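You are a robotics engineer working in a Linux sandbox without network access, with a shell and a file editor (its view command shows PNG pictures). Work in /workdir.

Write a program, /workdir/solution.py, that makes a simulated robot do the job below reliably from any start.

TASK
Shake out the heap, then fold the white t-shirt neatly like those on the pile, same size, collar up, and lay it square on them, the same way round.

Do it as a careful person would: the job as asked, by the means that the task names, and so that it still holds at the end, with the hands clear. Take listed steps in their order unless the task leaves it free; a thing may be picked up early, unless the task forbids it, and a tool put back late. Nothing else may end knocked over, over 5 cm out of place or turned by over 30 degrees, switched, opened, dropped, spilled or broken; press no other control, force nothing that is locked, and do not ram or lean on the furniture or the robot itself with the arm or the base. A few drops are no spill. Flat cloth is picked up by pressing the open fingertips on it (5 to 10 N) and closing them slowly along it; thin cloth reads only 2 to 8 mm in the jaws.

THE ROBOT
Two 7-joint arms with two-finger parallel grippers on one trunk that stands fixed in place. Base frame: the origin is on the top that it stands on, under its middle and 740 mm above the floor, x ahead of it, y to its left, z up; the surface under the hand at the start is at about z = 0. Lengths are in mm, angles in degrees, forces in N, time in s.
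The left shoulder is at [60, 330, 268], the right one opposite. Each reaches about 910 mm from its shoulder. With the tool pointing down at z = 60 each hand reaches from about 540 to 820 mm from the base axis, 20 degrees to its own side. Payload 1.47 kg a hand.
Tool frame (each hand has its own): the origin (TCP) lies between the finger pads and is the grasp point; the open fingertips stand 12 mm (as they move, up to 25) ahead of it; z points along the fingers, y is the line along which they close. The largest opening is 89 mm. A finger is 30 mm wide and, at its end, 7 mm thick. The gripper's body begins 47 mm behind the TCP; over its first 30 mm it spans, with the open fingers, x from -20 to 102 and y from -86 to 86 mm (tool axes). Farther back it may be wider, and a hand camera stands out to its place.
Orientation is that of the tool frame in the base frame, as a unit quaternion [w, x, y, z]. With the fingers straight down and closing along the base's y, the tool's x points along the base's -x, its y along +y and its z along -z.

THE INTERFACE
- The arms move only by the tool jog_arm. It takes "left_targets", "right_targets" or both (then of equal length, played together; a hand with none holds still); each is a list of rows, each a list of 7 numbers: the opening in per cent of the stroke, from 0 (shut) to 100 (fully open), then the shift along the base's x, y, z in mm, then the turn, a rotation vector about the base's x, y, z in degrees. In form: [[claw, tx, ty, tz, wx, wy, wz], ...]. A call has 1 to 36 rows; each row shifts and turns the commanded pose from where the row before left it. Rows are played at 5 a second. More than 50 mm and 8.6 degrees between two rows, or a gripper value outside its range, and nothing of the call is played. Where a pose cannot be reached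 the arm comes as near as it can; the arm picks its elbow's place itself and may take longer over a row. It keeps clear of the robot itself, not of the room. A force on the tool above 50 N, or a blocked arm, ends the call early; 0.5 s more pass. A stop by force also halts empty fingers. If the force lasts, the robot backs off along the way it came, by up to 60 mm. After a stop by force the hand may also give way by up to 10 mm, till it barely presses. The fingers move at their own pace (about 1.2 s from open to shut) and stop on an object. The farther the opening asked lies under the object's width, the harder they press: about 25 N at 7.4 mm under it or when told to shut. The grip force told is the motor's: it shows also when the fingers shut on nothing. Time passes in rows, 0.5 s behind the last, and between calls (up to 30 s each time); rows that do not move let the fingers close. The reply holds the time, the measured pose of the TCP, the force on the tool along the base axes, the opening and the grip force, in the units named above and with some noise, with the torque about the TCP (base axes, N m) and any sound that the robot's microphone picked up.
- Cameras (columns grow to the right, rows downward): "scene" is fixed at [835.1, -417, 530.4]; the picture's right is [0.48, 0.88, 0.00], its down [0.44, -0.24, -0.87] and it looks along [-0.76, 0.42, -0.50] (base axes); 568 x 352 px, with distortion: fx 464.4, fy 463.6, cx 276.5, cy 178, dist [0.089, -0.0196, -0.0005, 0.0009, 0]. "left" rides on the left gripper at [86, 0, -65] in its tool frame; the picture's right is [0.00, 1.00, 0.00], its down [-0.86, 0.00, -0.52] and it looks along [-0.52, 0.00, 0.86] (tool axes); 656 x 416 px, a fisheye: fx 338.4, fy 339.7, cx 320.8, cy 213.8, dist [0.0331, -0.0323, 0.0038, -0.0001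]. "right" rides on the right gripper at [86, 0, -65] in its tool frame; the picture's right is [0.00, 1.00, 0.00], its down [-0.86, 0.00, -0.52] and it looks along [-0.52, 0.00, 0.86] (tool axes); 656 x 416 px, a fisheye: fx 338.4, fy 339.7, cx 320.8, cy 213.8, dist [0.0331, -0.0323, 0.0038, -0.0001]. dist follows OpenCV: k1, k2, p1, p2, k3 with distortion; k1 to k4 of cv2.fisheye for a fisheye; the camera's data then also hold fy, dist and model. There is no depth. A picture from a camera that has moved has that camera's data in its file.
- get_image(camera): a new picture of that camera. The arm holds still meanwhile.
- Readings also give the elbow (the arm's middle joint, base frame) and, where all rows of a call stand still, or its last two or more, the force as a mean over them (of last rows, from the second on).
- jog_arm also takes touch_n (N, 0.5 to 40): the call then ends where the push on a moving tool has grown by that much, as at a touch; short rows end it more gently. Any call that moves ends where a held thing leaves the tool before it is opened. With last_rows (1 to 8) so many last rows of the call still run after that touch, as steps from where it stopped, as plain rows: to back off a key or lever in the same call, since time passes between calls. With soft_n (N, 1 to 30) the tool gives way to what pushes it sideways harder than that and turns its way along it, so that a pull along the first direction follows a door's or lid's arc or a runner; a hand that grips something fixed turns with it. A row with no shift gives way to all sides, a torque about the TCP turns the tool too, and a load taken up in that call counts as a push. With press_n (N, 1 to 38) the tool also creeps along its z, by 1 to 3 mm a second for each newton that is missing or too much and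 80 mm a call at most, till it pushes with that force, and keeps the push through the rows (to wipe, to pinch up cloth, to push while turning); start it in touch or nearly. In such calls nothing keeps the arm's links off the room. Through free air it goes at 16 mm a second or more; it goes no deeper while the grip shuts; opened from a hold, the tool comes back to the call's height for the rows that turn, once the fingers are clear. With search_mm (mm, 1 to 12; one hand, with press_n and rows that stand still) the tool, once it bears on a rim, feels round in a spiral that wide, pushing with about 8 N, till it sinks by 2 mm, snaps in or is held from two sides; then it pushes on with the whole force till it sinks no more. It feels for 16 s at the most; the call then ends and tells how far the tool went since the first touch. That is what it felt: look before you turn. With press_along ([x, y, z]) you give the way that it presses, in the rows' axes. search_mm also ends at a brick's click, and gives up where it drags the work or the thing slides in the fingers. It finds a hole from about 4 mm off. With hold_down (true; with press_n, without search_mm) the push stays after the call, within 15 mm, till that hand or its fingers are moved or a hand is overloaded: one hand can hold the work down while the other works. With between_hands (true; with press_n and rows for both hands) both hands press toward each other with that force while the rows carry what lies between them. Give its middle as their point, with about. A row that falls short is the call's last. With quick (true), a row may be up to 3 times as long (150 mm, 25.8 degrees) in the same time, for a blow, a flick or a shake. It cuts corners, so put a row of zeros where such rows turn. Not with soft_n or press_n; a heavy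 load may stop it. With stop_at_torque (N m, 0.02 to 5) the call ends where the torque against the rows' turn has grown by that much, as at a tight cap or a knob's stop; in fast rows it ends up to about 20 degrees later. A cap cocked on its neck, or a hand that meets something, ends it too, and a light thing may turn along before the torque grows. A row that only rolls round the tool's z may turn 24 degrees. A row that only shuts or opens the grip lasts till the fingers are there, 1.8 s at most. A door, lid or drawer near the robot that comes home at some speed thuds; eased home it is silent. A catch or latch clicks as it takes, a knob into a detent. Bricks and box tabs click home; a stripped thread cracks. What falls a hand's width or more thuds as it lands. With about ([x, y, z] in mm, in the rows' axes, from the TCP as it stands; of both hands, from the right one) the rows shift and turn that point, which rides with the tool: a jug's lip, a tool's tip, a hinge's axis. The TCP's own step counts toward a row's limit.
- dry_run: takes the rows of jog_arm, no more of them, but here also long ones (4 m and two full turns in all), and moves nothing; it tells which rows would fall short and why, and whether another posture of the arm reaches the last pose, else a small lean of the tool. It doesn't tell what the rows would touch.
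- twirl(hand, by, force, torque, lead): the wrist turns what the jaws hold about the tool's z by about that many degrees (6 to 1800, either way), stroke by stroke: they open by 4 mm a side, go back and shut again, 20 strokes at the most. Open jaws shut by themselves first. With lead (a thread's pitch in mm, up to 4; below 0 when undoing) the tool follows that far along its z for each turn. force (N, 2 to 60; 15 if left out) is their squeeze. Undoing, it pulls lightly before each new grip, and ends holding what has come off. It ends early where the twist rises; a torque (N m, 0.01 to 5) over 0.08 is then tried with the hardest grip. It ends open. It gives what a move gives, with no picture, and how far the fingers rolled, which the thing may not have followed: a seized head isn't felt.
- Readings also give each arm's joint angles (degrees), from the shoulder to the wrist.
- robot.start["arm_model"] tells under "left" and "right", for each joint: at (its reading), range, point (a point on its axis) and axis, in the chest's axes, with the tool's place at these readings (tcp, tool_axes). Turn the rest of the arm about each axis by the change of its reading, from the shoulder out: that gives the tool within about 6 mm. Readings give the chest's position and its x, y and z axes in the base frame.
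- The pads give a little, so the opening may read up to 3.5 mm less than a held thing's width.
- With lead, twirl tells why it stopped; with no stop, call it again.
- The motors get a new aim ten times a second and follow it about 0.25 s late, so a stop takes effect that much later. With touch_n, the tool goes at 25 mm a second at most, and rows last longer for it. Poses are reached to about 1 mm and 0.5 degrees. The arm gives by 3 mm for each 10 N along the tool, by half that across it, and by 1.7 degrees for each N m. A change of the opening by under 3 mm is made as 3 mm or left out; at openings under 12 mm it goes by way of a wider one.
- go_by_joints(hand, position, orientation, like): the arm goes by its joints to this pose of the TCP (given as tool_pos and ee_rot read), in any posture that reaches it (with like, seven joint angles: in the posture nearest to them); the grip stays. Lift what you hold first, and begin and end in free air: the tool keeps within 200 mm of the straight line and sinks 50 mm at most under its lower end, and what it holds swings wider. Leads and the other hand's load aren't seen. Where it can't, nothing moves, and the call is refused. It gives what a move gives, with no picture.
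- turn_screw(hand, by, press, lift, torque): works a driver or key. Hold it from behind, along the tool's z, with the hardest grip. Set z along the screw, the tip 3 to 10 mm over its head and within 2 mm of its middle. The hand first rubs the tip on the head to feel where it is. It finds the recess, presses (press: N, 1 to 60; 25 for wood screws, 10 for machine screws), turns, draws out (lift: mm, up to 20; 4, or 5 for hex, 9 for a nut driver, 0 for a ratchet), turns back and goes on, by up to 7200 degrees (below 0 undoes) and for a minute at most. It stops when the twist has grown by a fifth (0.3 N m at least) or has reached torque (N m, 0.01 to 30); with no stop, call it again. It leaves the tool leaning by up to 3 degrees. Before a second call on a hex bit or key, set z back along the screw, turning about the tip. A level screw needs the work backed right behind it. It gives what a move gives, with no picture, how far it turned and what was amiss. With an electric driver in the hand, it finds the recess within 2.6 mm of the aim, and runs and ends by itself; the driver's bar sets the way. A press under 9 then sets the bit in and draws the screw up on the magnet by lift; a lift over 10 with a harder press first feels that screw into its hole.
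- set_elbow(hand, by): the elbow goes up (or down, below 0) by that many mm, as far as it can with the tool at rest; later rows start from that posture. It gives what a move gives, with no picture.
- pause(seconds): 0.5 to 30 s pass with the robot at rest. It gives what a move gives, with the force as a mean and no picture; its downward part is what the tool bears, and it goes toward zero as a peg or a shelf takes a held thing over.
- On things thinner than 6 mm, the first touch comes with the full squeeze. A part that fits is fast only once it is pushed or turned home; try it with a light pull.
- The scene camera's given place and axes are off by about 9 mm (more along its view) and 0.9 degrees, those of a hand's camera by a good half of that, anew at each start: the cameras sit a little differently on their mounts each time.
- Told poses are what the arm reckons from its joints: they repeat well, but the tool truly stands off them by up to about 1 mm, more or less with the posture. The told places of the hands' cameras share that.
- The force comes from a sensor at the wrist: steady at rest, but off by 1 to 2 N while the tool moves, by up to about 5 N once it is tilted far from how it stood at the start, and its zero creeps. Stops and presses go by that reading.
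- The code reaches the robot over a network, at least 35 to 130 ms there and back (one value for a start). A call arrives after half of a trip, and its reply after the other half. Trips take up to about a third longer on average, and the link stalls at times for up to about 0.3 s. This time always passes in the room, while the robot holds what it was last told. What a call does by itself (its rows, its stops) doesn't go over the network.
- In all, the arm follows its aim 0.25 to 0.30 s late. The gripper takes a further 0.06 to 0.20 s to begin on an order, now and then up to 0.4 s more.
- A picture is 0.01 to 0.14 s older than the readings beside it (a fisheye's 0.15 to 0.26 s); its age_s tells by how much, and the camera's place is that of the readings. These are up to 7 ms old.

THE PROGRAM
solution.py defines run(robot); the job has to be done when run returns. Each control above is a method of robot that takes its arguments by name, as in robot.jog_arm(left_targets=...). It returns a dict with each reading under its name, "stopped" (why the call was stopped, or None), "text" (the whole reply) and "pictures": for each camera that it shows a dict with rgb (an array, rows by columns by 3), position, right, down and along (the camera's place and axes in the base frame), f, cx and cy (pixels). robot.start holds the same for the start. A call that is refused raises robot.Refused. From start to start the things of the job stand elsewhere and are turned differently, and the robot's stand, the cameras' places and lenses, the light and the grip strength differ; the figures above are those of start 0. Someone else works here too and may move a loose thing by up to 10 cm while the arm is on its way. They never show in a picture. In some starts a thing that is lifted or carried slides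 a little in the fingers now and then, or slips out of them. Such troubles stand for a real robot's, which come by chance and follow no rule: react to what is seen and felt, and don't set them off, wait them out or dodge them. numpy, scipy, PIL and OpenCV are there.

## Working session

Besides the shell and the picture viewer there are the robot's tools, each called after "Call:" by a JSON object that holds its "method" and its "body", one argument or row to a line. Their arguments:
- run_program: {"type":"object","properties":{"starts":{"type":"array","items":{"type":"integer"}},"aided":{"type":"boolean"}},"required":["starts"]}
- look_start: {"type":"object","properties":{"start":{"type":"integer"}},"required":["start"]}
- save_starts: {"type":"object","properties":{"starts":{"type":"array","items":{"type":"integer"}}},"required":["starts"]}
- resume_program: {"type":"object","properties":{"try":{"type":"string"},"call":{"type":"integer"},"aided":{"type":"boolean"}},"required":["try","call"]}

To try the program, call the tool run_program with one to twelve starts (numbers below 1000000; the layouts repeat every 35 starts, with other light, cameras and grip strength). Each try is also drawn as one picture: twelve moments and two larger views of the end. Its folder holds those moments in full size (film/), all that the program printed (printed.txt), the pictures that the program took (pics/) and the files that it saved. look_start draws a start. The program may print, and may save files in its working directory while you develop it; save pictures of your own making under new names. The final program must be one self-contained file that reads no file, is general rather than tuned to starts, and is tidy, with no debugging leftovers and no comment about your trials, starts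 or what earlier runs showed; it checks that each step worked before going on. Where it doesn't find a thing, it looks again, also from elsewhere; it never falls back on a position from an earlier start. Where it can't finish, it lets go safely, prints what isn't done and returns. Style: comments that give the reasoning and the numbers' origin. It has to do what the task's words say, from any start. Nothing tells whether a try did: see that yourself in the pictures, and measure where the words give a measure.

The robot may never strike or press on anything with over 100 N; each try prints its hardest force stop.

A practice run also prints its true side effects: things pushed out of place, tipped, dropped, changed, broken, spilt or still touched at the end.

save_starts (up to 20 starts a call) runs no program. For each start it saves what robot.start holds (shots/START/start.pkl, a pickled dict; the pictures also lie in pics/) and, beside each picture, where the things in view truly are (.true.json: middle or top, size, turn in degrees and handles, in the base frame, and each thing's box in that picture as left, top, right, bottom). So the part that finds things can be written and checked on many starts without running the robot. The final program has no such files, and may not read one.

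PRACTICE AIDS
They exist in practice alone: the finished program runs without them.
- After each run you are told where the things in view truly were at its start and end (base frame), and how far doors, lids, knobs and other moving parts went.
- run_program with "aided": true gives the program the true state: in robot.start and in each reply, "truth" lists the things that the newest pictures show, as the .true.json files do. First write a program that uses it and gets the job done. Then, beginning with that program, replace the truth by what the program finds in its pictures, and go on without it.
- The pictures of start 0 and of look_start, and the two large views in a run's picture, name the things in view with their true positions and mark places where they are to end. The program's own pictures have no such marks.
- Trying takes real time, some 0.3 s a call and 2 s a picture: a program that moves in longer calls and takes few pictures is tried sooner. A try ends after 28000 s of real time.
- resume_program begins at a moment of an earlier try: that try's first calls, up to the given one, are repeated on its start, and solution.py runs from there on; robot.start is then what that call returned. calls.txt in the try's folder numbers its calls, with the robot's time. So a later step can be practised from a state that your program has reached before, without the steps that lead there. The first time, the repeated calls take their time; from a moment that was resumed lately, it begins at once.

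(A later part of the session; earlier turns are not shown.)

```bash
cd /workdir && cat src/50_arms.py src/70_job.py
```

```text
# ---------------------------------------------------------------- moving
VIEW = {"left": np.array([340.0, 190, 630, 180, 28, 0]), "right": np.array([340.0, -190, 630, 180, 28, 0])}
STILL = [0.0] * 6
FREE_AIR = 55.0     # a TCP this high has its fingertips over spread cloth


class Arms:
    """Plays planned poses as rows and keeps the newest readings."""

    def __init__(self, robot):
        self.robot, self.reading, self.room = robot, dict(robot.start), None
        self.claw = {hand: 100.0 for hand in HANDS}
        self.chains = {hand: Chain(hand, robot.start["arm_model"][hand]) for hand in HANDS}

    def call(self, control, **arguments):
        reply = getattr(self.robot, control)(**arguments)
        self.reading.update(reply)
        return reply

    def pose(self, hand):
        return pose_of(hand, np.array(self.reading[hand + "_tool_pos"], float),
                       Rotation.from_quat(np.roll(self.reading[hand + "_ee_rot"], -1)))

    def poses(self):
        return {hand: self.pose(hand) for hand in HANDS}

    def angles(self, hand):
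        return np.array(self.reading[hand + "_joint angles"], float)

    def force(self, hand):
        return np.array(self.reading[hand + "_contact_force"], float)

    def holds(self, hand):
        """Pinched cloth reads 2 to 8 mm, a bunch of it a little more."""
        return self.claw[hand] == 0 and 1 < self.reading[hand + "_width"] < 20

    def picture(self, hand):
        return self.call("get_image", camera=hand)["pictures"][hand]

    def jog(self, steps, **options):
        """Plays {hand: rows without the claw}."""
        for first in range(0, len(next(iter(steps.values()))), 36):
            targets = {hand + "_targets": [[float(k) for k in (self.claw[hand], *row)]
                                           for row in rows[first:first + 36]]
                       for hand, rows in steps.items()}
            reply = self.call("jog_arm", **targets, **options)
            if reply["stopped"] or "out of reach" in reply["text"]:
                raise Trouble(f"a move ended early ({reply['stopped'] or 'out of reach'})")

    def set_claws(self, hands, claw, **options):
        self.claw.update({hand: claw for hand in hands})
        self.jog({hand: [STILL] for hand in hands}, **options)

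    def move(self, stops, step=48.0):
        """Goes through the stops by rows, halting to reset the elbows before they stray into anything.

        That takes free air, so the way back up from a low end is looked at as well."""
        moving, start, least = list(stops[-1]), self.poses(), 0
        rows = len(tracks_through(start, stops, step)[moving[0]]) - 1
        back_up = {hand: eased(hand, [*pose[:2], max(pose[2], HOVER), *pose[3:]], self.room) for hand, pose in stops[-1].items()}
        tracks = tracks_through(start, [*stops, back_up], step)
        while rows:
            wanted = np.minimum(clearance(tracks, self.room), 15) - 10
            if least:
                self.reset_elbows(tracks, wanted)
            gaps = clearance(tracks, self.room, self.postures(tracks))
            tight = np.flatnonzero(gaps < wanted)
            halts = [k for k in range(least, rows) if all(tracks[hand][k, 2] > FREE_AIR for hand in moving)]
            count = max((k for k in halts if k < tight[0]), default=halts[0]) if halts and len(tight) else rows
            rows, least = rows - count, 2
            if gaps[:count + 1].min() < min(gaps[0], 0) - 20:
                raise Trouble("an arm would touch something")
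            steps = {}
            for hand in moving:
                track, tracks[hand] = tracks[hand][:count + 1], tracks[hand][count:]
                steps[hand] = [[*(b - a)[:3], *(rotation(b) * rotation(a).inv()).as_rotvec(degrees=True)]
                               for a, b in zip(track, track[1:])]
            self.jog(steps)

    def postures(self, tracks):
        return {hand: self.chains[hand].follow(self.angles(hand), tracks[hand]) for hand in HANDS}

    def reset_elbows(self, tracks, wanted):
        """Swings the elbows to where the coming rows, most of all the next ones, get the wanted gaps."""
        def lack(postures):
            return np.maximum(wanted - clearance(tracks, self.room, postures), 0) @ 0.85 ** np.arange(len(wanted))

        for hand in HANDS:
            chain, pose, postures = self.chains[hand], self.pose(hand), self.postures(tracks)
            lacks = {third: lack({**postures, hand: chain.follow(chain.angles_for(pose, third), tracks[hand])})
                     for third in (0, -12, 12, -24, 24)}
            third = min(lacks, key=lacks.get)
            if lacks[third] < 0.7 * lack(postures) and pose[2] > FREE_AIR:
                with suppress(self.robot.Refused):
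                    self.go_by_joints(hand, pose, third)

    def go_by_joints(self, hand, pose, third=0.0):
        reply = self.call("go_by_joints", hand=hand, position=pose[:3].tolist(),
                          orientation=np.roll(rotation(pose).as_quat(), 1).tolist(),
                          like=self.chains[hand].angles_for(pose, third).tolist())
        if reply["stopped"]:
            raise Trouble(f"a move ended early ({reply['stopped']})")

    def travel(self, goal):
        """Takes the hands through free air to {hand: pose}, where their elbows are on top."""
        refused = set()
        while len(refused) < 4:
            begin = self.poses()
            moves = route(self.chains, {hand: self.angles(hand) for hand in HANDS}, begin, goal, self.room, refused)
            if moves is None:
                break
            try:
                for hand, pose in moves:
                    self.go_by_joints(hand, pose)
                return
            except self.robot.Refused:
                refused.add((hand, *pose))
        raise Trouble("no clear way for the arms")

    def take_view_posture(self):
        """The arms start with the last joint at its end; this puts it in mid range."""
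        for order in (HANDS, HANDS[::-1]):
            with suppress(self.robot.Refused):
                for hand in order:
                    self.go_by_joints(hand, VIEW[hand])
                return
        raise GiveUp("the arms cannot be raised for a look at the table")


# ---------------------------------------------------------------- the job
FOLD_OPENING = 50
HEM_OPENING = 50
FLAP_INSET = 6
SHRINK = (11, 14)


class Job:
    def __init__(self, robot):
        self.arms = Arms(robot)
        self.room = self.eye = self.view_poses = self.places = None
        self.mount = {hand: np.zeros(6) for hand in HANDS}

    # ------------------------------------------------------------ looking
    def shot(self, hand):
        return Shot(self.arms.picture(hand), self.arms.poses(), hand, self.mount[hand])

    def survey(self):
        self.arms.take_view_posture()
        shots = [self.shot(hand) for hand in HANDS]
        self.room = self.arms.room = Room(shots)
        piles = [find_pile(Map(shot, PILE_TOP, self.room.table), self.room.table) for shot in shots]
        found = [pile for pile in piles if pile]
        if not found:
            raise GiveUp("the pile is not to be seen")
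        self.room.set_pile(found[0])
        # The hand nearer to the pile will carry the shirt there, and its camera does the looking.
        self.eye = found[0].hand
        first = shots[HANDS.index(self.eye)]
        self.calibrate(first, (piles[HANDS.index(self.eye)] or found[0]).ink)
        back, shot = self.view([330, 0], 500, -8), self.view([300, 0])
        self.room = self.arms.room = Room([shot, back, first.remounted(self.mount[self.eye])])
        self.room.set_pile(find_pile(Map(shot, PILE_TOP, self.room.table), self.room.table) or found[0])

    def hold_eye(self, pose):
        """Takes the eye's hand to a pose and the other arm as far from it as it goes; tells if it can."""
        pose = eased(self.eye, pose, self.room)
        options = [{self.eye: pose, OTHER[self.eye]: rest} for rest in rests(OTHER[self.eye], self.room)]
        gaps = [clearance({hand: np.array([poses[hand]] * 2) for hand in HANDS}, self.room).min() for poses in options]
        for poses, gap in zip(options, gaps):
            if gap > max(SAFE_GAP, min(max(gaps), AMPLE_GAP) - 5):
                self.arms.travel(poses)
                if self.arms.claw[self.eye] < 100:      # wide open, the fingers hide least
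                    self.arms.set_claws([self.eye], 100)
                return True
        return False

    def view(self, point, height=630, lean=25):
        """A shot from over this point; leaning by 31 degrees, the camera would look straight down."""
        if not self.hold_eye([*point, height, 180, lean, 0]):
            raise Trouble("the arms cannot get into place for a look")
        return self.shot(self.eye)

    def calibrate(self, first, ink):
        hand, side = self.eye, -np.sign(SHOULDER[self.eye][1])
        out = heading(hand, ink)
        sightings = [(first, print_dots(first, ink))]
        # Views near and far, with the hand turned both ways and the print in different parts
        # of the picture: (turn, height, shift toward the middle, shift outward, lean).
        for turn, height, inward, outward, lean in ((90, 400, 240, 0, 25), (90, 150, 120, 0, 0),
                                                    (-45, 150, 0, 0, 0), (-90, 380, 0, 80, 0)):
            point = ink + inward * way(out + 90 * side) + outward * way(out)
            if self.hold_eye([*point, height, heading(hand, point) + 180 + side * turn, *(lean * way(out))]):
                shot = self.shot(hand)
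                sightings.append((shot, print_dots(shot, ink)))
        count = max(len(dots) for _, dots in sightings)
        sightings = [(shot, dots) for shot, dots in sightings if len(dots) == count]
        mount = camera_mount(sightings)
        say('calib', len(sightings), count, np.round(FITS[-1].x[:7], 1).tolist(), float(np.abs(FITS[-1].fun).max()))
        if mount is not None:
            self.mount[hand] = mount

    def note_pile(self, shot):
        """Updates the pile's place, if the shot shows it bare; tells whether it does."""
        known, pile = self.room.pile, find_pile(Map(shot, PILE_TOP, self.room.table), self.room.table)
        if not pile or abs(pile.light - known.light) > 0.12 or abs(pile.width * pile.length / (known.width * known.length) - 1) > 0.08:
            return False
        if norm(pile.frame.origin - known.frame.origin) > 15:
            self.places = None
        self.room.set_pile(pile)
        return True

    def look(self, height=6):
        """The shirt as it lies now; if it is not all in view, from other places too."""
        cloth = None
        points = [[300, 0], [330, -200], [330, 200]]
        for point in points:
            shot = self.view(point)
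            self.note_pile(shot)
            with suppress(Trouble):
                cloth = Cloth(Map(shot, height, self.room.table), self.room)
                if cloth.whole or point is not points[0]:
                    return cloth
                points[1] = np.clip(cloth.middle - [40, 0], [240, -230], [400, 230])
        if cloth:
            return cloth
        raise GiveUp("the white shirt is not to be seen")

    def look_at_pile(self):
        return self.view(self.room.pile.frame.origin - [30, 0], 480)

    # ------------------------------------------------------------ handling
    def pinch(self, plan, opening=50):
        """Sets the plan's hands on the cloth and gathers it between their fingers."""
        hands = list(plan.start)
        say('  pinch', float(plan.worth), *[(h[0], np.round(p).astype(int).tolist()) for h, p in plan.start.items()])
        self.arms.travel(plan.over)
        self.arms.set_claws(hands, opening)
        self.arms.move([plan.start])
        press = dict(press_n=7, press_along=[0, 0, -1])
        self.arms.jog({hand: [STILL] * 7 for hand in hands}, **press)
        self.arms.set_claws(hands, 0, **press)
        if not all(map(self.arms.holds, hands)):
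            raise Missed("a pinch took no cloth")
        return hands

    def check_hold(self, hands):
        if not all(map(self.arms.holds, hands)):
            raise Trouble("the shirt slipped out of a hand")

    def carry(self, stops, step=48.0):
        self.arms.move(stops, step)
        self.check_hold(stops[-1])

    def let_go(self, hands, away):
        """Opens a little and leaves upward and in the direction `away`, off the cloth's edge."""
        self.arms.set_claws(hands, 35)
        poses = self.arms.poses()
        self.arms.move([{hand: eased(hand, poses[hand] + [*(k * way(away)), rise, 0, 0, 0], self.room) for hand in hands}
                        for k, rise in ((12, 10), (20, 95))])

    def set_down(self):
        """After a mishap: whatever is still held goes down on the table, and the hands open."""
        holding = [hand for hand in HANDS if self.arms.holds(hand) and self.arms.pose(hand)[2] > HOVER + 20][:1]
        self.arms.set_claws([hand for hand in HANDS if hand not in holding], 50)
        for hand in holding:
            point = GRID.reshape(-1, 2)[self.room.workable.argmax()]
            pose = eased(hand, [*point, HOVER, heading(hand, point) + 180, 0, 0], self.room)
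            with suppress(Trouble):
                self.arms.travel({hand: pose, OTHER[hand]: rests(OTHER[hand], self.room)[0]})
            self.arms.set_claws([hand], 50)

    def shake(self, hands, direction):
        """Quick strokes to and fro, which make folds and sleeves fall out."""
        poses = self.arms.poses()
        stroke = max((np.array([*(length * way(direction)), 0, 0, 0, 0]) for length in (70, -70)),
                     key=lambda shift: min(SAFE_GAP, clearance(
                         tracks_through(poses, [{hand: poses[hand] + shift for hand in hands}]), self.room).min()))
        self.arms.jog({hand: [stroke, STILL, -stroke, STILL] * 2 for hand in hands}, quick=True)
        self.check_hold(hands)

    def stretch(self, hands, longest):
        """Parts the hands until the cloth between them is taut (it gives about 0.1 N a mm)."""
        line = self.arms.pose(hands[0])[:2] - self.arms.pose(hands[1])[:2]
        span, line = norm(line), unit(line)
        while span < longest - 6:
            pull = (self.arms.force(hands[1]) - self.arms.force(hands[0]))[:2] @ line / 2
            if pull > 1.8:
                return span - 6
            step = min(16 if pull < 0.8 else 8, (longest - span) / 2)
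            poses = self.arms.poses()
            self.carry([{hand: eased(hand, poses[hand] + [*(side * step * line), 0, 0, 0, 0], self.room)
                         for hand, side in zip(hands, (1, -1))}])
            span += 2 * step
        return span

    def lay(self, plan, frame, opening=50):
        """Lifts the shirt, stretches it if two hands hold it, shakes it and lays it down."""
        say('lay to', frame.origin, frame.angle)
        hands = self.pinch(plan, opening)
        self.carry(plan.stops[:LIFTED])
        down = plan.stops[LIFTED:]
        if len(hands) == 2:
            line = down[-1]["left"][:2] - down[-1]["right"][:2]
            inward = np.array([*((norm(line) - self.stretch(hands, norm(line))) / 2 * unit(line)), 0, 0, 0, 0])
            say('  span', float(norm(line) - 2 * norm(inward)))
            down = [{"left": stop["left"] - inward, "right": stop["right"] + inward} for stop in down]
        self.shake(hands, frame.angle)
        self.carry(down)
        self.let_go(hands, frame.angle)
        return frame

    def turn_over(self, plan):
        if not plan:
            raise Trouble("the arms cannot make a fold where the shirt lies")
        hands = self.pinch(plan, FOLD_OPENING)
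        self.carry(plan.stops, 35)
        self.let_go(hands, angle_of(plan.stops[-1]["left"][:2] - plan.start["left"][:2]))

    # ------------------------------------------------------------ shaking out
    def draw_out(self, cloth, tips):
        """Lifts the shirt by one tip, shakes it and draws it out; what hung lowest then trails."""
        hang = 550      # from a hem corner to the far sleeve
        frames = layings([(0, 0), (0, 60 - hang), (0, 10 - hang)], list(product((-90, 90), (-120, -250, -400))),
                         [(-60, -hang - 50), (60, -hang - 50)], self.room)
        for tip in tips:
            spot = cloth.spot(tip)
            hands = [hand for hand in HANDS if plan_for({hand: (spot, [])}, self.room)]
            found = best_laying(frames[:80], lambda frame: best_of(
                dragging_plan(hand, spot, hang, frame, self.room) for hand in hands))
            if found:
                return self.lay(*found)
        raise GiveUp("no part of the shirt can be reached")

    def spread(self, cloth, tips):
        """Lays the shirt from two of its tips, stretched; gives the frame, or None if it cannot."""
        hang = 370      # under the line between two corners
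        spots = [cloth.spot(tip) for tip in tips]
        pairs = hand_orders(spots, self.room)
        for span in (540, 480):     # the diagonal; failing room for that, from sleeve to sleeve
            frames = layings([(span / 2 - 15, 0), (15 - span / 2, 0), (150, 20 - hang), (-150, 20 - hang)],
                             list(product((-160, 0, 160), (-100, -250, -hang))), curtain(hang), self.room)
            found = best_laying(frames, lambda frame: best_of(
                laying_plan(pair, span, hang, frame, self.room) for pair in pairs), 12)
            if found:
                return self.lay(*found)
        return None

    def lay_by_hem(self, cloth, shirt, face_up):
        """Lays the shirt out by its hem, face down if its face is known. Gives the frame, or
        None if it cannot, and whether the face is up afterwards."""
        self.places = self.places or folding_places(self.room)
        task = (cloth.hem_spots(shirt), shirt.angle, face_up, self.places, self.room)
        found = hem_laying(*task)
        say('hem', shirt.origin, shirt.angle, 'face_up', face_up, 'ink', len(cloth.ink), 'direct', bool(found), len(self.places))
        found = found or hem_shifting(*task)
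        if not found:
            return None, None
        plan, frame, turns = found
        say('  turns', turns)
        self.lay(plan, frame, HEM_OPENING)
        return frame, None if face_up is None else face_up != turns

    def shake_out(self):
        """Gets the shirt to lie flat and face down where it can be folded.

        What hangs lowest from one tip is a corner, and what hangs lowest from that is the
        corner opposite. Held by those two, a third corner hangs lowest; with the farther of
        the two it makes the pair of sleeves or of hem corners. Laid from the sleeves, the hem
        shows, and laid from the hem, the shirt lies flat."""
        laid, face_up, done = None, None, []
        for _ in range(16):
            cloth = self.look()
            shirt, likeness = find_hem(cloth)
            say('state', float(likeness), done)
            before, laid = laid, None
            if likeness > 0.86:
                if cloth.lies_flat(shirt):
                    face_up = len(cloth.ink) > 40
                    if not face_up and ease_of_folding(shirt, self.room) > -np.inf:
                        return cloth, shirt
                if done[-4:] != ["hem"] * 4:
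                    (laid, face_up), step = self.lay_by_hem(cloth, shirt, face_up), "hem"
            if before and not laid:
                face_up = None
                tips = [cloth.farthest(before.angle + 180)]
                ends = [cloth.farthest(before.angle + turn) for turn in ((0,) if done[-1] == "draw" else (70, -70))]
                tips.append(max(ends, key=lambda end: norm(end - tips[0])))
                say('  tips', float(norm(tips[0] - tips[1])))
                if (done[-1] != "draw" or norm(tips[0] - tips[1]) > 480 or done[-3:] == ["draw"] * 3) \
                        and "draw" in done[-6:] and done[-3:] != ["spread"] * 3:
                    laid, step = self.spread(cloth, tips), "spread"
            if not laid:
                face_up = None
                laid, step = self.draw_out(cloth, (tips[:1] if before else []) + cloth.tips()), "draw"
            done.append(step)
        raise Trouble("the shirt does not come to lie flat")

    # ------------------------------------------------------------ folding
    def fold_side(self, cloth, shirt, side, wanted):
        """Folds in a side with its sleeve, leaving this width (a function of v)."""
        shirt, width = cloth.body(shirt)
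        u, v = shirt.of(cloth.edge)
        sleeve = np.clip(v[np.argmax(np.where(v > 260, side * u + 0.1 * v, -np.inf))] - 12, 335, 385)
        corner = cloth.ends(shirt, [side * (width(0) / 2 - 25)])[0][0] + 20
        stations = [sleeve, corner]
        places = list(zip(cloth.side(shirt, side, stations) - [FLAP_INSET + 4, FLAP_INSET], stations))
        # Closing the fingers draws the whole shirt toward them, which narrows it by so much.
        folds = [wanted(v) + drawn - width(v) / 2 for v, drawn in zip(stations, SHRINK)]
        say('flap', side, np.array(places), np.array(folds))
        self.turn_over(flap_plan(shirt, side, places, folds, self.room))

    def fold(self, cloth, shirt):
        """Both sides in, then the hem up to the collar. Gives the frame of the last fold's line."""
        pile = self.room.pile
        wanted = np.poly1d(np.polyfit([0, SHIRT_LENGTH], [pile.width + 2, pile.width + 18], 1))
        self.fold_side(cloth, shirt, 1, (wanted + 2 * HALF_BODY) / 2)
        cloth = self.look(8)
        shirt, width = cloth.body(shirt)
        say('one flap', width([20, 240]), 'wanted', ((wanted + 2 * HALF_BODY) / 2)([20, 240]))
        self.fold_side(cloth, shirt, -1, wanted)
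        cloth = self.look(10)
        shirt, width = cloth.body(shirt)
        u, v = shirt.of(cloth.edge)
        stations = np.array([20, 120, 240, 320, 380, 430])
        say('strip', np.diff(extent(cloth.mask, shirt, stations), axis=0), 'wanted', wanted(stations), 'out', float((np.abs(u) - width(v) / 2).max()), 'len', float(v.max()))
        length = np.nanmedian(cloth.ends(shirt, np.arange(-70, 71, 5))[1])
        across = np.array([-1, 1]) * (width(0) / 2 - 20)
        self.turn_over(halving_plan(shirt, list(zip(across, cloth.ends(shirt, across)[0] + FLAP_INSET)), length - 16, self.room))
        return Frame(shirt.at(0, 0.75 * length), shirt.angle)

    def stack(self, packet):
        self.note_pile(self.look_at_pile())
        cloth = self.look(16)
        packet, width, length = squared(cloth.mask, packet)
        u, v = packet.of(cloth.edge)
        say('packet', packet.origin, packet.angle, width, length, 'out', np.array([-u.min(), u.max(), -v.min(), v.max()]) - np.array([width, width, length, length]) / 2)
        fold = Frame(packet.at(0, -length / 2), packet.angle)
        plan = stacking_plan(fold, length, self.room)
        if not plan:
            raise Trouble("the arm cannot take the shirt to the pile")
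        hands = self.pinch(plan, 70)
        self.carry(plan.stops[:-5], 35)
        self.carry(plan.stops[-5:], 30)
        self.let_go(hands, self.room.pile.frame.angle + 180)
        self.look_at_pile()
```

```bash
cd /workdir && for f in dev/mk.sh dev/var.sh dev/post.sh dev/lib2.py dev/res2.py dev/ctx.py dev/e15.py dev/e21.py dev/e25.py dev/e26.py dev/t5.py dev/fake.py dev/rooms.py dev/off.py dev/logp.py dev/fin.py dev/row.py dev/pics.py; do echo "### $f"; cat $f; done
```

```text
### dev/mk.sh
#!/bin/sh
cd /workdir; cat src/*.py dev/logp.py "$@" > solution.py; python3 -m py_compile solution.py
### dev/var.sh
#!/bin/sh
# dev/var.sh eNN "A=1;B=2"
cd /workdir; echo "$2" > dev/var.py; dev/mk.sh dev/ctxdata.py dev/res2.py dev/lib2.py dev/var.py dev/$1.py
### dev/post.sh
#!/bin/sh
cd /workdir; python3 dev/pics.py - left,right,scene ${2:-260} >/dev/null; cp out/a.png out/b$1.png; python3 dev/tow.py | tail -2; grep -o "R\[.*" $(ls -d runs/* | tail -1)/log.txt | grep " w[0-9]\.[0-9]" | sed -n '1p;$p'
### dev/lib2.py
def trail(c0,a0,c1,a1,L,k0=0.4,k1=0.6,n=24):
    d=norm(c1-c0); P=np.array([c0,c0+k0*d*way(a0),c1-k1*d*way(a1),c1]); t=np.linspace(0,1,n)[:,None]
    c=(1-t)**3*P[0]+3*t*(1-t)**2*P[1]+3*t*t*(1-t)*P[2]+t**3*P[3]; D=np.diff(P,axis=0); T=unit((1-t)**2*D[0]+2*t*(1-t)*D[1]+t*t*D[2])
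    return c+L*T, np.unwrap(angle_of(T),period=360)
def grab(j,hand,point,closing,opening,other,yaw=None,ground=4,turn=0):
    ys=yaws_for(hand,point,closing); mid=heading(hand,point)+180; y=min(ys,key=lambda y:abs(y+turn/2-mid)) if yaw is None else yaw
    st=np.array([*point,ground+PINCH_HEIGHT,y,0,0]); ov=eased(hand,st+[0,0,90,0,0,0],j.room)
    j.pinch(Plan(0,{hand:ov,OTHER[hand]:np.array(other,float)},{hand:st},[]),opening); return y
def top(j,guess,z=16):
    cloth=j.look(z); P,w,l=squared(cloth.mask,Frame(cloth.middle,guess)); say('packet',P.origin,P.angle,w,l); return P,w,l
### dev/res2.py
def resumed(robot,key=None):
    W=[t for t in robot.start['truth'] if 'white' in t['name']][0]
    if not key: d,key=min((norm(np.subtract(c,W['centre']))+norm(np.subtract(k,W['neck'])),a) for a in CTX if a!='model' for n,c,k in CTX[a]['states'])
    C=CTX[key]; say('ctx',key)
    robot.start.setdefault('arm_model',CTX['model']); j=Job(robot); j.eye=C['eye']; j.mount[j.eye]=np.array(C['mount']); R=Room.__new__(Room)
    un=lambda b:np.unpackbits(np.frombuffer(b,np.uint8))[:MIDDLE.size].reshape(MIDDLE.shape)>0
    R.table=un(C['table']); R.on_table=depth_in(R.table); R.off_basket=-depth_in(un(C['basket'])); R.walls=[(np.array(o),x) for o,x in C['walls']]
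    p=C['pile']; R.set_pile(Pile(Frame(p[0],p[1]),p[2],p[3],np.array(p[4]),p[5])); j.room=j.arms.room=R
    for h in HANDS: j.arms.claw[h]=round(robot.start[h+'_width']/0.888) if robot.start[h+'_width']>15 else 0
    return j,key
def guarded(f):
    def run(robot):
        try: f(robot)
        except Exception as e:
            import traceback; say(traceback.format_exc()); print('CRASH',repr(e))
    return run
### dev/ctx.py
import sys,zlib,base64; sys.path.insert(0,'/workdir/dev')
from off import *
D={}
for a in sys.argv[1:]:
    k,s=a.split(':'); run=f'runs/{k}_start{s}'; L=looks(run); eye=L[-1]['cam']; m=L[-1]['mount']
    i=[n for n,l in enumerate(L) if abs(l['poses'][eye][4]+8)<7 and abs(l['poses'][eye][2]-500)<3][0]
    first=[l for l in L if l['cam']==eye][0]['shot'].remounted(m); R=S.Room([L[i+1]['shot'],L[i]['shot'],first]); P=S.find_pile(S.Map(L[i+1]['shot'],40,R.table),R.table)
    D[a]=dict(eye=eye,mount=m.tolist(),table=np.packbits(R.table).tobytes(),basket=np.packbits(R.off_basket<0).tobytes(),walls=[(o.tolist(),float(d)) for o,d in R.walls],
      pile=(P.frame.origin.tolist(),P.frame.angle,float(P.width),float(P.length),P.ink.tolist(),float(P.light)),states=[(l['n'],l['truth']['white']['centre'],l['truth']['white']['neck']) for l in L if 'white' in l['truth']])
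D['model']=pickle.load(open('shots/0/start.pkl','rb'))['arm_model']
open('dev/ctxdata.py','w').write('\nimport base64,zlib\nCTX=eval(zlib.decompress(base64.b64decode(%r)).decode())\n'%base64.b64encode(zlib.compress(repr(D).encode(),9)))
### dev/e15.py
def run(robot):
    global FOLD_OPENING,HEM_OPENING,FLAP_INSET,SHRINK
    import zlib
    k=zlib.crc32(robot.start['pictures']['scene']['rgb'].tobytes())%3
    if k==1: FOLD_OPENING=35; SHRINK=(8,10)
    if k==2: FOLD_OPENING=35; HEM_OPENING=35; FLAP_INSET=1; SHRINK=(8,10)
    say('variant',k)
    j=Job(robot)
    try:
        j.survey()
        for attempt in range(3):
            try:
                j.stack(j.fold(*j.shake_out())); say('DONE'); break
            except Trouble as e:
                say('TROUBLE',repr(e)); print('TROUBLE',repr(e)); j.set_down()
                if j.arms.reading['time']>200: break
    except (Trouble,GiveUp) as e:
        say('STOP',repr(e)); print('STOP',repr(e))
    except Exception:
        import traceback; say(traceback.format_exc()); print('CRASH')
### dev/e21.py
@guarded
def run(robot):
    global FOLD_OPENING
    j,key=resumed(robot,'017:11'); A=j.arms
    cloth=j.look(10); shirt,width=cloth.body(Frame([440,200],252))
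    length=np.nanmedian(cloth.ends(shirt,np.arange(-70,71,5))[1])
    across=np.array([-1,1])*(width(430)/2-26); ends=cloth.ends(shirt,across)[1]
    say(shirt.origin,shirt.angle,length,across,ends)
    plan=halving_plan(shirt,list(zip(across,ends-12)),length-25,j.room)
    hands=j.pinch(plan,60); A.picture('scene')
    for g in (plan.stops[:2],plan.stops[2:3],plan.stops[3:]):
        j.carry(g,35); A.picture('scene')
    j.let_go(hands,shirt.angle+180); A.picture('scene')
    P,w,l=top(j,shirt.angle+180)
### dev/e25.py
@guarded
def run(robot):
    global TRAIL
    j,key=resumed(robot,'017:11'); A=j.arms; h='right'; TRAIL=165
    P=Frame([440,128],73.6); w,l=227,247; pile=j.room.pile.frame
    c=np.array([w/2-20,20-l/2]); goal=Frame(pile.at(-330,0),pile.angle)
    cost,points,turns=towing_tracks(P,goal,c,j.room)[0]
    z=np.full(len(points),65.); z[-1]=40
    plan=plan_for({h:(Spot(P.at(*c),P.angle+angle_of(c[::-1]),4,(0,-20,20)),[[*p,zz,t,0,0,0] for p,zz,t in zip(points[1:],z[1:],turns[1:])])},j.room,(0,))
    say(cost,np.array([s[h] for s in plan.stops]),goal.origin)
    j.pinch(plan,70)
    for k in range(0,len(plan.stops),2):
        j.carry(plan.stops[k:k+2],45); A.picture('scene')
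    j.let_go([h],pile.angle+139); top(j,185)
### dev/e26.py
@guarded
def run(robot):
    j,key=resumed(robot,'017:11'); A=j.arms; h='right'
    P=Frame([397,-86],175.5); w,l=225,250; pile=j.room.pile.frame; a0=P.angle+90; a1=pile.angle+90
    edge=w/2-3; half=OPEN*.444; c,s_=np.cos(np.radians(TILT)),np.sin(np.radians(TILT))
    u=edge-INNER+half*c+15*s_; p=P.at(u,VOFF); y=P.angle; lean=lambda a:-TILT*way(a)
    st=np.array([*p,50+half*s_*.5,y,*lean(a0)]); A.travel({h:eased(h,st+[0,0,85,0,0,0],j.room),'left':np.array([420,330,330,262,-6,-40.])})
    A.set_claws([h],OPEN); A.move([{h:st}]); press=dict(press_n=7,press_along=[0,0,-1]); A.jog({h:[STILL]*8},**press)
    if SHIFT:
        n=8; d=-SHIFT*half*c/n*way(a0)
        A.call('jog_arm',right_targets=[[max(0,OPEN*(1-(k+1)/n)),*d,0,0,0,0] for k in range(n)]+[[0]*7]*2,**press); A.claw[h]=0
    else: A.set_claws([h],0,**press)
    j.shot('left'); A.picture('scene')
    q=A.pose(h); end=pile.at(u-SHIFT*half*c-(1-SHIFT)*GATH,VOFF); d=norm(end-q[:2])
    path=[(d-25,60),(330,110),(250,160),(140,170),(70,145),(25,110),(0,86)]
    st=[{h:np.array([*(end+(q[:2]-end)*r/d),z,y+(a1-a0)*(1-r/d),*lean(a1)])} for r,z in path]
    for g in (st[:4],st[4:]): j.carry(g,45); A.picture('scene')
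    A.set_claws([h],30); q=A.pose(h); A.move([{h:q+[*(k*way(a1)),z,0,0,0]} for k,z in ((8,4),(45,6),(50,90))],20); j.look_at_pile(); A.picture('scene')
### dev/t5.py
# whole job offline with an idealised shirt: tests the planners
import sys,time,traceback; sys.path.insert(0,'dev')
from fake import *
from rooms import room_of
verbose='-v' in sys.argv
if not verbose: S.say=lambda *a:0
class FC(S.Cloth):
    def __init__(s,poly,room,ink):
        s.room=room; s.mask=S.painted(poly); s.points,s.edge=S.GRID[s.mask],S.outline(s.mask); s.middle=s.points.mean(0); s.depth=S.depth_in(s.mask); s.ink=np.zeros((300*ink,2)); s.whole=True
        s.view=types.SimpleNamespace(height=6,shot=types.SimpleNamespace(place=np.array([380,0,720.])))
def sym(h): h=np.array(h,float); return np.vstack([h,h[::-1]*[-1,1]])
def trial(s,seed):
    rng=np.random.default_rng(seed); r=Fake(f'runs/015_start{s}'); j=S.Job(r); j.room=j.arms.room=r.room=ROOM; j.places=PL.get(s)
    j.eye=min(S.HANDS,key=lambda h:S.norm(ROOM.pile.frame.origin-S.SHOULDER[h][:2])); st={}; log=[]
    c=np.array(r.L[0]['truth']['white']['centre'][:2]); a=np.arange(0,360,40)+rng.uniform(0,40); st['poly']=c+S.way(a)*rng.uniform(70,115,len(a))[:,None]; st['k']=0; st['face']=rng.random()<.5
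    j.note_pile=lambda shot:0; j.shot=lambda h:0
    def look(height=6): j.view([300,0]); return FC(st['poly'],ROOM,st['face'] and st['k']>=3)
    j.look=look; lay=j.lay; to=j.turn_over
    def lay2(plan,F,opening=50):
        lay(plan,F); hang=plan.stops[2]['left' if 'left' in plan.start else 'right'][2]-60; G=S.Frame(F.origin+rng.normal(0,6,2),F.angle+180+rng.normal(0,2)); m=rng.choice([-1,1])
        if len(plan.start)==1: P=np.array([[0,-10],[60,120],[70,400],[0,520],[-80,350],[-60,100]]); st['k']=1; log.append('D')
        elif hang==370 and st['k']==1: P=np.array([[270,-5],[m*90+30,300],[m*90-30,300],[-270,-5]]); st['k']=2; log.append('X')
        elif hang==370: P=sym([[240,0],[230,40],[176,70],[170,340]]); st['k']=3; log.append('S'); st['body']=F.angle
        else:
            pair=[S.Spot(plan.start[h][:2],0) for h in S.HANDS]; side=np.sign(F.of(plan.stops[-1]['left'][:2])[0]); st['face']^=bool(side!=S.same_face_side(pair,st['body'])); st['body']=G.angle
            P=S.SHIRT if hang>400 else sym([[176,0],[176,260],[150,330]]); log.append(f"{'H' if hang>400 else 'h'}{F.angle:.0f}"); st['G']=G; st['f']=0
        st['poly']=G.at(*P.T); return F
    def to2(plan):
        to(plan); st['f']+=1; log.append('f%d'%plan.worth); P=S.SHIRT.copy(); P[:,0]=np.clip(P[:,0],-106 if st['f']>1 else -300,106)
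        if st['f']>2: P=sym([[106,240],[106,478]])
        st['poly']=st['G'].at(*P.T)
    j.lay=lay2; j.turn_over=to2; t=time.time()
    try: j.stack(j.fold(*j.shake_out())); log.append('OK')
    except (S.Trouble,S.GiveUp) as e: log.append(repr(e)+'@'+'<'.join([f.name for f in traceback.extract_tb(e.__traceback__)][::-1][:5]))
    PL[s]=j.places; print(s,seed,' '.join(log),f'| sim {r.t:.0f} cpu {time.time()-t:.0f} seats {r.seats} trips {r.trips} worst {r.worst:.0f}',flush=True)
PL={}
for a in sys.argv[1:]:
    if a=='-v': continue
    s,*seeds=map(int,a.split(':')); ROOM=room_of(s)
    for seed in seeds or (0,1): trial(s,seed)
### dev/fake.py
# offline stand-in for the robot: exact joints, pictures rendered from a painted table with a polygon shirt
from off import *
MODEL=pickle.load(open('/workdir/runs/014_start10/elb.pkl','rb'))[0]
import inspect
def who(): return '<'.join([f.function for f in inspect.stack()[2:12] if f.function not in ('jog','move','call','jog_arm','lay2','to2','trial','<module>')][:3])
class Fake:
    class Refused(Exception): pass
    def __init__(s,run):
        s.L=looks(run); s.t=0; s.r={'arm_model':MODEL}; s.ch={h:S.Chain(h,MODEL[h]) for h in S.HANDS}; s.room=None; s.worst=99; s.n=0; s.seats=0; s.trips=0
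        s.arms=S.Arms.__new__(S.Arms); s.arms.reading=s.r
        for h in S.HANDS: s.go_by_joints(h,S.VIEW[h][:3],np.roll(S.rotation(S.VIEW[h]).as_quat(),1),[27,-30,0,80,0,100,27])
        s.start=dict(s.r)
    def rep(s): s.n+=1; return dict(s.r,stopped=None,text='',time=s.t)
    def go_by_joints(s,hand,position,orientation,like):
        q0=s.r.get(hand+'_joint angles'); same=q0 is not None and np.linalg.norm(np.subtract(position,s.r[hand+'_tool_pos']))<2
        s.r[hand+'_tool_pos']=position; s.r[hand+'_ee_rot']=orientation; s.r[hand+'_contact_force']=[0,0,0]; s.r[hand+'_width']=5; q=np.array(like,float)
        for k in range(5): q=s.ch[hand].toward(q,s.arms.pose(hand))
        if s.room:
            tr,po=s.ch[hand].sweep(q0,q); o=S.OTHER[hand]; T={hand:tr,o:s.arms.pose(o)[None]}; P={hand:po,o:s.ch[o].follow(s.r[o+'_joint angles'],T[o])}; g=S.clearance(T,s.room,P).min()
            if g<min(s.worst,-8): print('   tightJ',who(),round(g),why(T,s.room,P)[:1],q0.round(),q.round())
            s.worst=min(s.worst,g); s.t+=0.8+np.abs(q-q0).max()/50; s.seats+=same; s.trips+=not same
        s.r[hand+'_joint angles']=q; return s.rep()
    def get_image(s,camera):
        l=[l for l in s.L if l['cam']==camera][0]; return dict(s.rep(),pictures={camera:l['shot'].picture})
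    def jog_arm(s,**k):
        n=max(len(v) for m,v in k.items() if m.endswith('targets'))
        for i in range(n):
            for h in S.HANDS:
                if h+'_targets' not in k: continue
                row=k[h+'_targets'][i]; q=3 if k.get('quick') else 1
                assert np.linalg.norm(row[1:4])<=50*q and np.linalg.norm(row[4:])<=8.6*q,row
                s.r[h+'_tool_pos']=np.add(s.r[h+'_tool_pos'],row[1:4]); s.r[h+'_ee_rot']=np.roll((S.Rotation.from_rotvec(row[4:],degrees=True)*S.Rotation.from_quat(np.roll(s.r[h+'_ee_rot'],-1))).as_quat(),1)
                if k.get('press_n'): s.r[h+'_tool_pos'][2]=29
                s.r[h+'_joint angles']=s.ch[h].toward(s.r[h+'_joint angles'],s.arms.pose(h))
            if s.room:
                T={h:np.array([s.arms.pose(h)]*2) for h in S.HANDS}; po={h:s.ch[h].follow(s.r[h+'_joint angles'],T[h]) for h in S.HANDS}; g=S.clearance(T,s.room,po).min()
                if g<min(s.worst,-8): print('   tight',who(),f'{i}/{n}',round(g),'plan',round(S.clearance(T,s.room).min()),why(T,s.room,po)[:1],[T[h][0].round().astype(int).tolist() for h in S.HANDS],[s.r[h+'_joint angles'].round().astype(int).tolist() for h in S.HANDS])
                s.worst=min(s.worst,g)
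        s.t+=0.5+0.2*n
        return s.rep()
S.say=lambda *a:print(*a)
### dev/rooms.py
from off import *
def room_of(s):
    L=looks(f'/workdir/runs/015_start{s}'); eye=L[-1]['cam']; first=[l for l in L if l['cam']==eye][0]['shot'].remounted(L[-1]['mount'])
    room=S.Room([L[-2]['shot'],L[-1]['shot'],first]); room.set_pile(S.find_pile(S.Map(L[-2]['shot'],40,room.table),room.table) or S.find_pile(S.Map(first,40,room.table),room.table)); return room
### dev/off.py
import sys,glob,pickle,json,numpy as np,cv2,types,os
sys.path.insert(0,'/workdir/dev')
from cam import load; from sheet import sheet
S=types.ModuleType('S'); exec(compile(''.join(open(f).read() for f in sorted(glob.glob('/workdir/src/*.py'))),'ALL','exec'),S.__dict__)
def looks(run,mount=None):
    L=pickle.load(open(run+'/looks.pkl','rb'))
    fs=[f for f in sorted(glob.glob(run+'/pics/*.png')) if not os.path.basename(f).startswith('000')]
    assert len(fs)>=len(L),(len(fs),len(L))
    fs=fs[-len(L):] if len(fs)>len(L) else fs
    for l,f in zip(L,fs):
        l['file']=f
        if l['cam']!='scene':
            m=l.get('mount',np.zeros(6)) if mount is None else mount[l['cam']]
            l['shot']=S.Shot(load(f),l['poses'],l['cam'],m)
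    return L
def crop(im,box):
    x0,x1,y0,y1=box; g=S.GRID[0,0]
    return im[int((x0-g[0])/2):int((x1-g[0])/2),int((y0-g[1])/2):int((y1-g[1])/2)]
def colour(shot,z=0,dim=True):
    c,seen=shot.from_above(z); im=(np.exp(c)-4).clip(0,255).astype(np.uint8)[:,:,::-1].copy()
    if dim: im[~seen]//=3
    return im
def px(p): return np.round((np.asarray(p)-S.GRID[0,0])[...,::-1]/2).astype(np.int32)
def poly(im,P,c,closed=True): cv2.polylines(im,[px(P)],closed,c,1)
def dot(im,p,c,r=3): cv2.circle(im,px(p[:2]).tolist(),r,c,-1)
def cont(im,m,c): cv2.drawContours(im,cv2.findContours(m.astype(np.uint8),cv2.RETR_LIST,cv2.CHAIN_APPROX_NONE)[0],-1,c,1)
NAMES='u1 u2 elb f1 f2 f3 wr fl g190 g140 b+ b- cam fin+ fin-'.split()
def why(tracks,room,post=None):
    out=[]; B={}
    for h in S.HANDS:
        P=tracks[h]; e,w,sp=post[h] if post else S.elbow_up(h,P); b=S.arm_balls(h,P,e,w); B[h]=b; fl,z=b[...,:2],b[...,2]
        if len(P)<2: continue
        G={'mast':S.norm(fl)-S.MAST_RADIUS,'room':room.gap(fl,z),'pile':room.over_pile(fl,z)}
        for side in S.HANDS:
            c=np.hypot(S.norm(fl-S.SHOULDER[side][:2]),np.maximum(z-268,0))-60
            if side==h: c[:,:7]=np.inf
            G['col'+side[0]]=c
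        zz=z.copy(); zz[:,-2:]=999; G['table']=zz
        for n,g in G.items():
            g=g-S.BALL_RADII; i,k=np.unravel_index(g.argmin(),g.shape); out.append((g.min(),f'{h[0]}:{n}:{NAMES[k]}@{i}/{len(P)}'))
        i=sp.argmin(); out.append((sp[i]+10,f'{h[0]}:limit@{i}/{len(P)}{P[i].round().astype(int).tolist()}'))
    g=S.norm(B['left'][:,:,None]-B['right'][:,None])-S.BALL_RADII[:,None]-S.BALL_RADII; i,a,b=np.unravel_index(g.argmin(),g.shape); out.append((g.min(),f'pair:{NAMES[a]}-{NAMES[b]}@{i}/{len(g)}'))
    return [f'{g:.0f} {n}' for g,n in sorted(out) if g<=5]
### dev/logp.py


# ---- development only: log of calls with truth
import time as _time, pickle as _pickle
_T0 = _time.time(); _LOG = open('log.txt', 'w'); TRUTH = {}; _N = [0]; _SAVED = []
def _i(v): return str([round(float(x)) for x in np.ravel(v)]).replace(' ', '')
def say(*a): print(*[_i(x) if isinstance(x, np.ndarray) else (round(x, 2) if isinstance(x, float) else x) for x in a], file=_LOG, flush=True)
def _truth(r):
    for t in r.get('truth', []): TRUTH[t['name'].split()[-2] if 'shirt' in t['name'] else t['name']] = t
_call = Arms.call
def _logged(self, control, **k):
    import inspect
    if not _N[0]: _truth(self.robot.start)
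    who = [f.function for f in inspect.stack()[1:7] if f.function not in ('jog', 'move', 'call', 'set_claws', 'picture', 'run', '<module>')][:2]
    try: r = _call(self, control, **k)
    except Exception as e:
        say('REFUSED', control, who, str(e)[:300]); raise
    _N[0] += 1; _truth(r); R = self.reading
    if control == 'get_image':
        W = TRUTH.get('white')
        say(f"{_N[0]} t={R['time']:.0f} pic {k['camera']}", *(['own', _i(W['own_corners'][0]), _i(W['own_corners'][1]), _i(W['own_corners'][2]), _i(W['own_corners'][3]), 'neck', _i(W['neck']), 'top', W['top_z']] if W and 'own_corners' in W else []))
        _SAVED.append(dict(n=_N[0], cam=k['camera'], truth=dict(TRUTH), poses=self.poses()))
        _pickle.dump(_SAVED, open('looks.pkl', 'wb'))
    else:
        say(f"{_N[0]} [{_time.time()-_T0:.0f}] t={R['time']:.0f} {'<'.join(who)}", *[f"{h[0].upper()}{_i(self.pose(h))} w{R[h+'_width']} F{_i(R[h+'_contact_force'])} e{norm(elbow_up(h,self.pose(h)[None])[0][0]-R[h+'_elbow']):.0f}" for h in HANDS], r['stopped'] or '', *[l[:80] for l in r['text'].split('\n') if 'out of reach' in l])
    return r
Arms.call = _logged

_shot = Job.shot
def _shot2(self, hand):
    s = _shot(self, hand); _SAVED[-1]['mount'] = self.mount[hand].copy(); _pickle.dump(_SAVED, open('looks.pkl', 'wb')); return s
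Job.shot = _shot2
### dev/fin.py
# result on the pile: top view with the true pile outline and measures.  fin.py 032 033 017:2
import sys; sys.path.insert(0,'/workdir/dev')
from off import *
def local(shot,F,z,half=190,k=1.0):
    g=np.arange(-half,half,1/k); P=F.at(-g[None],-g[:,None]); at=shot.pixels(np.concatenate([P,np.full(P.shape[:2]+(1,),z)],-1)).astype(np.float32)
    im=cv2.remap(shot.picture['rgb'],at,None,cv2.INTER_CUBIC)[:,:,::-1].astype(float); return np.clip(im*225/np.percentile(im,98),0,255).astype(np.uint8).copy(),lambda p:np.round((half-np.stack(F.of(p),-1))*k).astype(np.int32)
def marks(im,to,l):
    W=l['truth'].get('white')
    for c,col in zip(W['own_corners']+[W['neck']],[(0,0,255)]*2+[(255,0,0)]*2+[(0,200,0)]): cv2.circle(im,to(np.array(c[:2])).tolist(),2,col,-1)
def result(run,name,l=None):
    l=l or [l for l in looks(run) if l['cam']!='scene' and 'grey' in l['truth']][-1]; G=l['truth']['grey']; F=S.Frame(G['centre'][:2],G['yaw']+90); W=l['truth']['white']
    im,to=local(l['shot'],F,56,160); g=cv2.GaussianBlur(im.astype(np.float32).mean(2),(0,0),1); m=S.ndi.binary_fill_holes(g>0.8*np.median(g[100:220,100:220])); lab,n=S.ndi.label(S.ndi.binary_opening(m,iterations=2)); m=lab==lab[160,160]
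    txt=''
    if m.sum()>20000:
        r,c=np.nonzero(m); e=[]
        for M in (m,m[:,::-1],m.T,m.T[:,::-1]):
            rows=M[M.any(1)]; x=160-rows.argmax(1); k=len(x); e.append((np.median(x[k//6:-k//6]),x.max()))
        (_,_),(a,b),t=cv2.minAreaRect(np.column_stack([c,r]).astype(np.float32)); e=np.array(e)
        txt=f'size {e[0,0]+e[1,0]:.0f}x{e[2,0]+e[3,0]:.0f} edges(L,R,collar,fold) {(e[:,0]-[107.5,107.5,122,122]).round().astype(int).tolist()} max {(e[:,1]-[107.5,107.5,122,122]).round().astype(int).tolist()} turn {S.wrap(t,90):.0f} fill {m.sum()/a/b:.2f}'
    cv2.polylines(im,[to(F.at(np.array([-1,1,1,-1])*107.5,np.array([-1,-1,1,1])*122))],True,(0,0,255),1); marks(im,to,l); cv2.putText(im,name,(2,14),0,.5,(0,255,255),1)
    print(name,txt,'neck',np.round(F.of(np.array(W['neck'][:2]))).astype(int).tolist(),'top',W['top_z']); return im
if __name__=='__main__':
    ims=[]
    for a in sys.argv[1:]:
        k,*s=a.split(':')
        for run in ([f'runs/{k}_start{x}' for x in s[0].split(',')] if s else sorted(glob.glob(f'runs/{k}_*'))):
            try: ims.append(result(run,run[5:].replace('_start',':')))
            except Exception as e: print(run,repr(e))
    sheet(ims,min(len(ims),5 if len(ims)<11 else 6),'out/a.png')
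### dev/row.py
import sys; sys.path.insert(0,'/workdir/dev')
from off import *
def tile(l,box,z=6,marks=True):
    im=colour(l['shot'],z,False); g=np.median(crop(im,(200,550,-300,300))); im=np.clip(im*(0+min(1.6,215/np.percentile(crop(im,box),98))),0,255).astype(np.uint8)
    W=l['truth'].get('white')
    if W and marks:
        for c,col in zip(W['own_corners']+[W['neck']],[(0,0,255)]*2+[(255,0,0)]*2+[(0,200,0)]): dot(im,np.array(c),col,3)
    return crop(im,box)
def rows(runs,first=7,last=99,box=(20,700,-340,400),scale=0.5,cols=None,out='out/a.png',n0=0):
    R=[[l for l in looks(r) if 'shot' in l and l['poses'][l['cam']][2]>550 and l['n']>n0][first:last] for r in runs]
    n=cols or max(map(len,R)); ims=[];lab=[]
    for r,L in zip(runs,R):
        for l in L: ims.append(cv2.resize(tile(l,box),None,fx=scale,fy=scale,interpolation=cv2.INTER_AREA)); lab.append(f"{r.split('start')[-1]}:{l['n']}")
        while len(ims)%n: ims.append(np.zeros_like(ims[0])); lab.append('')
    for i,t in zip(ims,lab): cv2.putText(i,t,(2,12),0,0.45,(0,255,255),1)
    sheet(ims,n,out)
if __name__=='__main__':
    k=sys.argv[1]; ss=sys.argv[2].split(','); kw=eval('dict('+(sys.argv[3] if len(sys.argv)>3 else '')+')')
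    rows([f'runs/{k}_start{s}' for s in ss],**{'first':4,**kw})
### dev/pics.py
import sys; sys.path.insert(0,'/workdir/dev')
from off import *
from fin import local,marks
# all pictures of a run, each cropped about the shirt's true centre
run=sorted(glob.glob('/workdir/runs/*'))[-1] if len(sys.argv)<2 or sys.argv[1]=='-' else glob.glob(f'/workdir/runs/{sys.argv[1]}*')[0]
L=looks(run); cams=sys.argv[2].split(',') if len(sys.argv)>2 else ['left','right','scene']; ims=[]; N=int(sys.argv[3]) if len(sys.argv)>3 else 240
for l in L:
    if l['cam'] not in cams: continue
    p=load(l['file']); c=np.array(l['truth']['white']['centre'],float); q=np.array([p['right'],p['down'],p['along']])@(c-p['position']); r=np.hypot(*q[:2]); t=np.arctan2(r,q[2])
    at=np.array([p['cx'],p['cy']])+p['f']*q[:2]/r*(np.tan(t) if l['cam']=='scene' else t); half=p['f']*200/np.linalg.norm(q)
    im=cv2.imread(l['file']); k=N/2/half*(1 if l['cam']=='scene' else -1); im=cv2.warpAffine(im,np.array([[k,0,N/2-k*at[0]],[0,k,N/2-k*at[1]]]),(N,N),flags=cv2.INTER_CUBIC).astype(float)
    im=np.clip(im*min(1.8,230/np.percentile(im,99)),0,255).astype(np.uint8).copy(); cv2.putText(im,str(l['n'])+l['cam'][0],(2,14),0,.5,(0,255,255),1); ims.append(im)
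sheet(ims,min(len(ims),1600//N),'/workdir/out/a.png')
W=L[-1]['truth']; print({k:(v['centre'],v.get('yaw'),v.get('top_z')) for k,v in W.items()})
```

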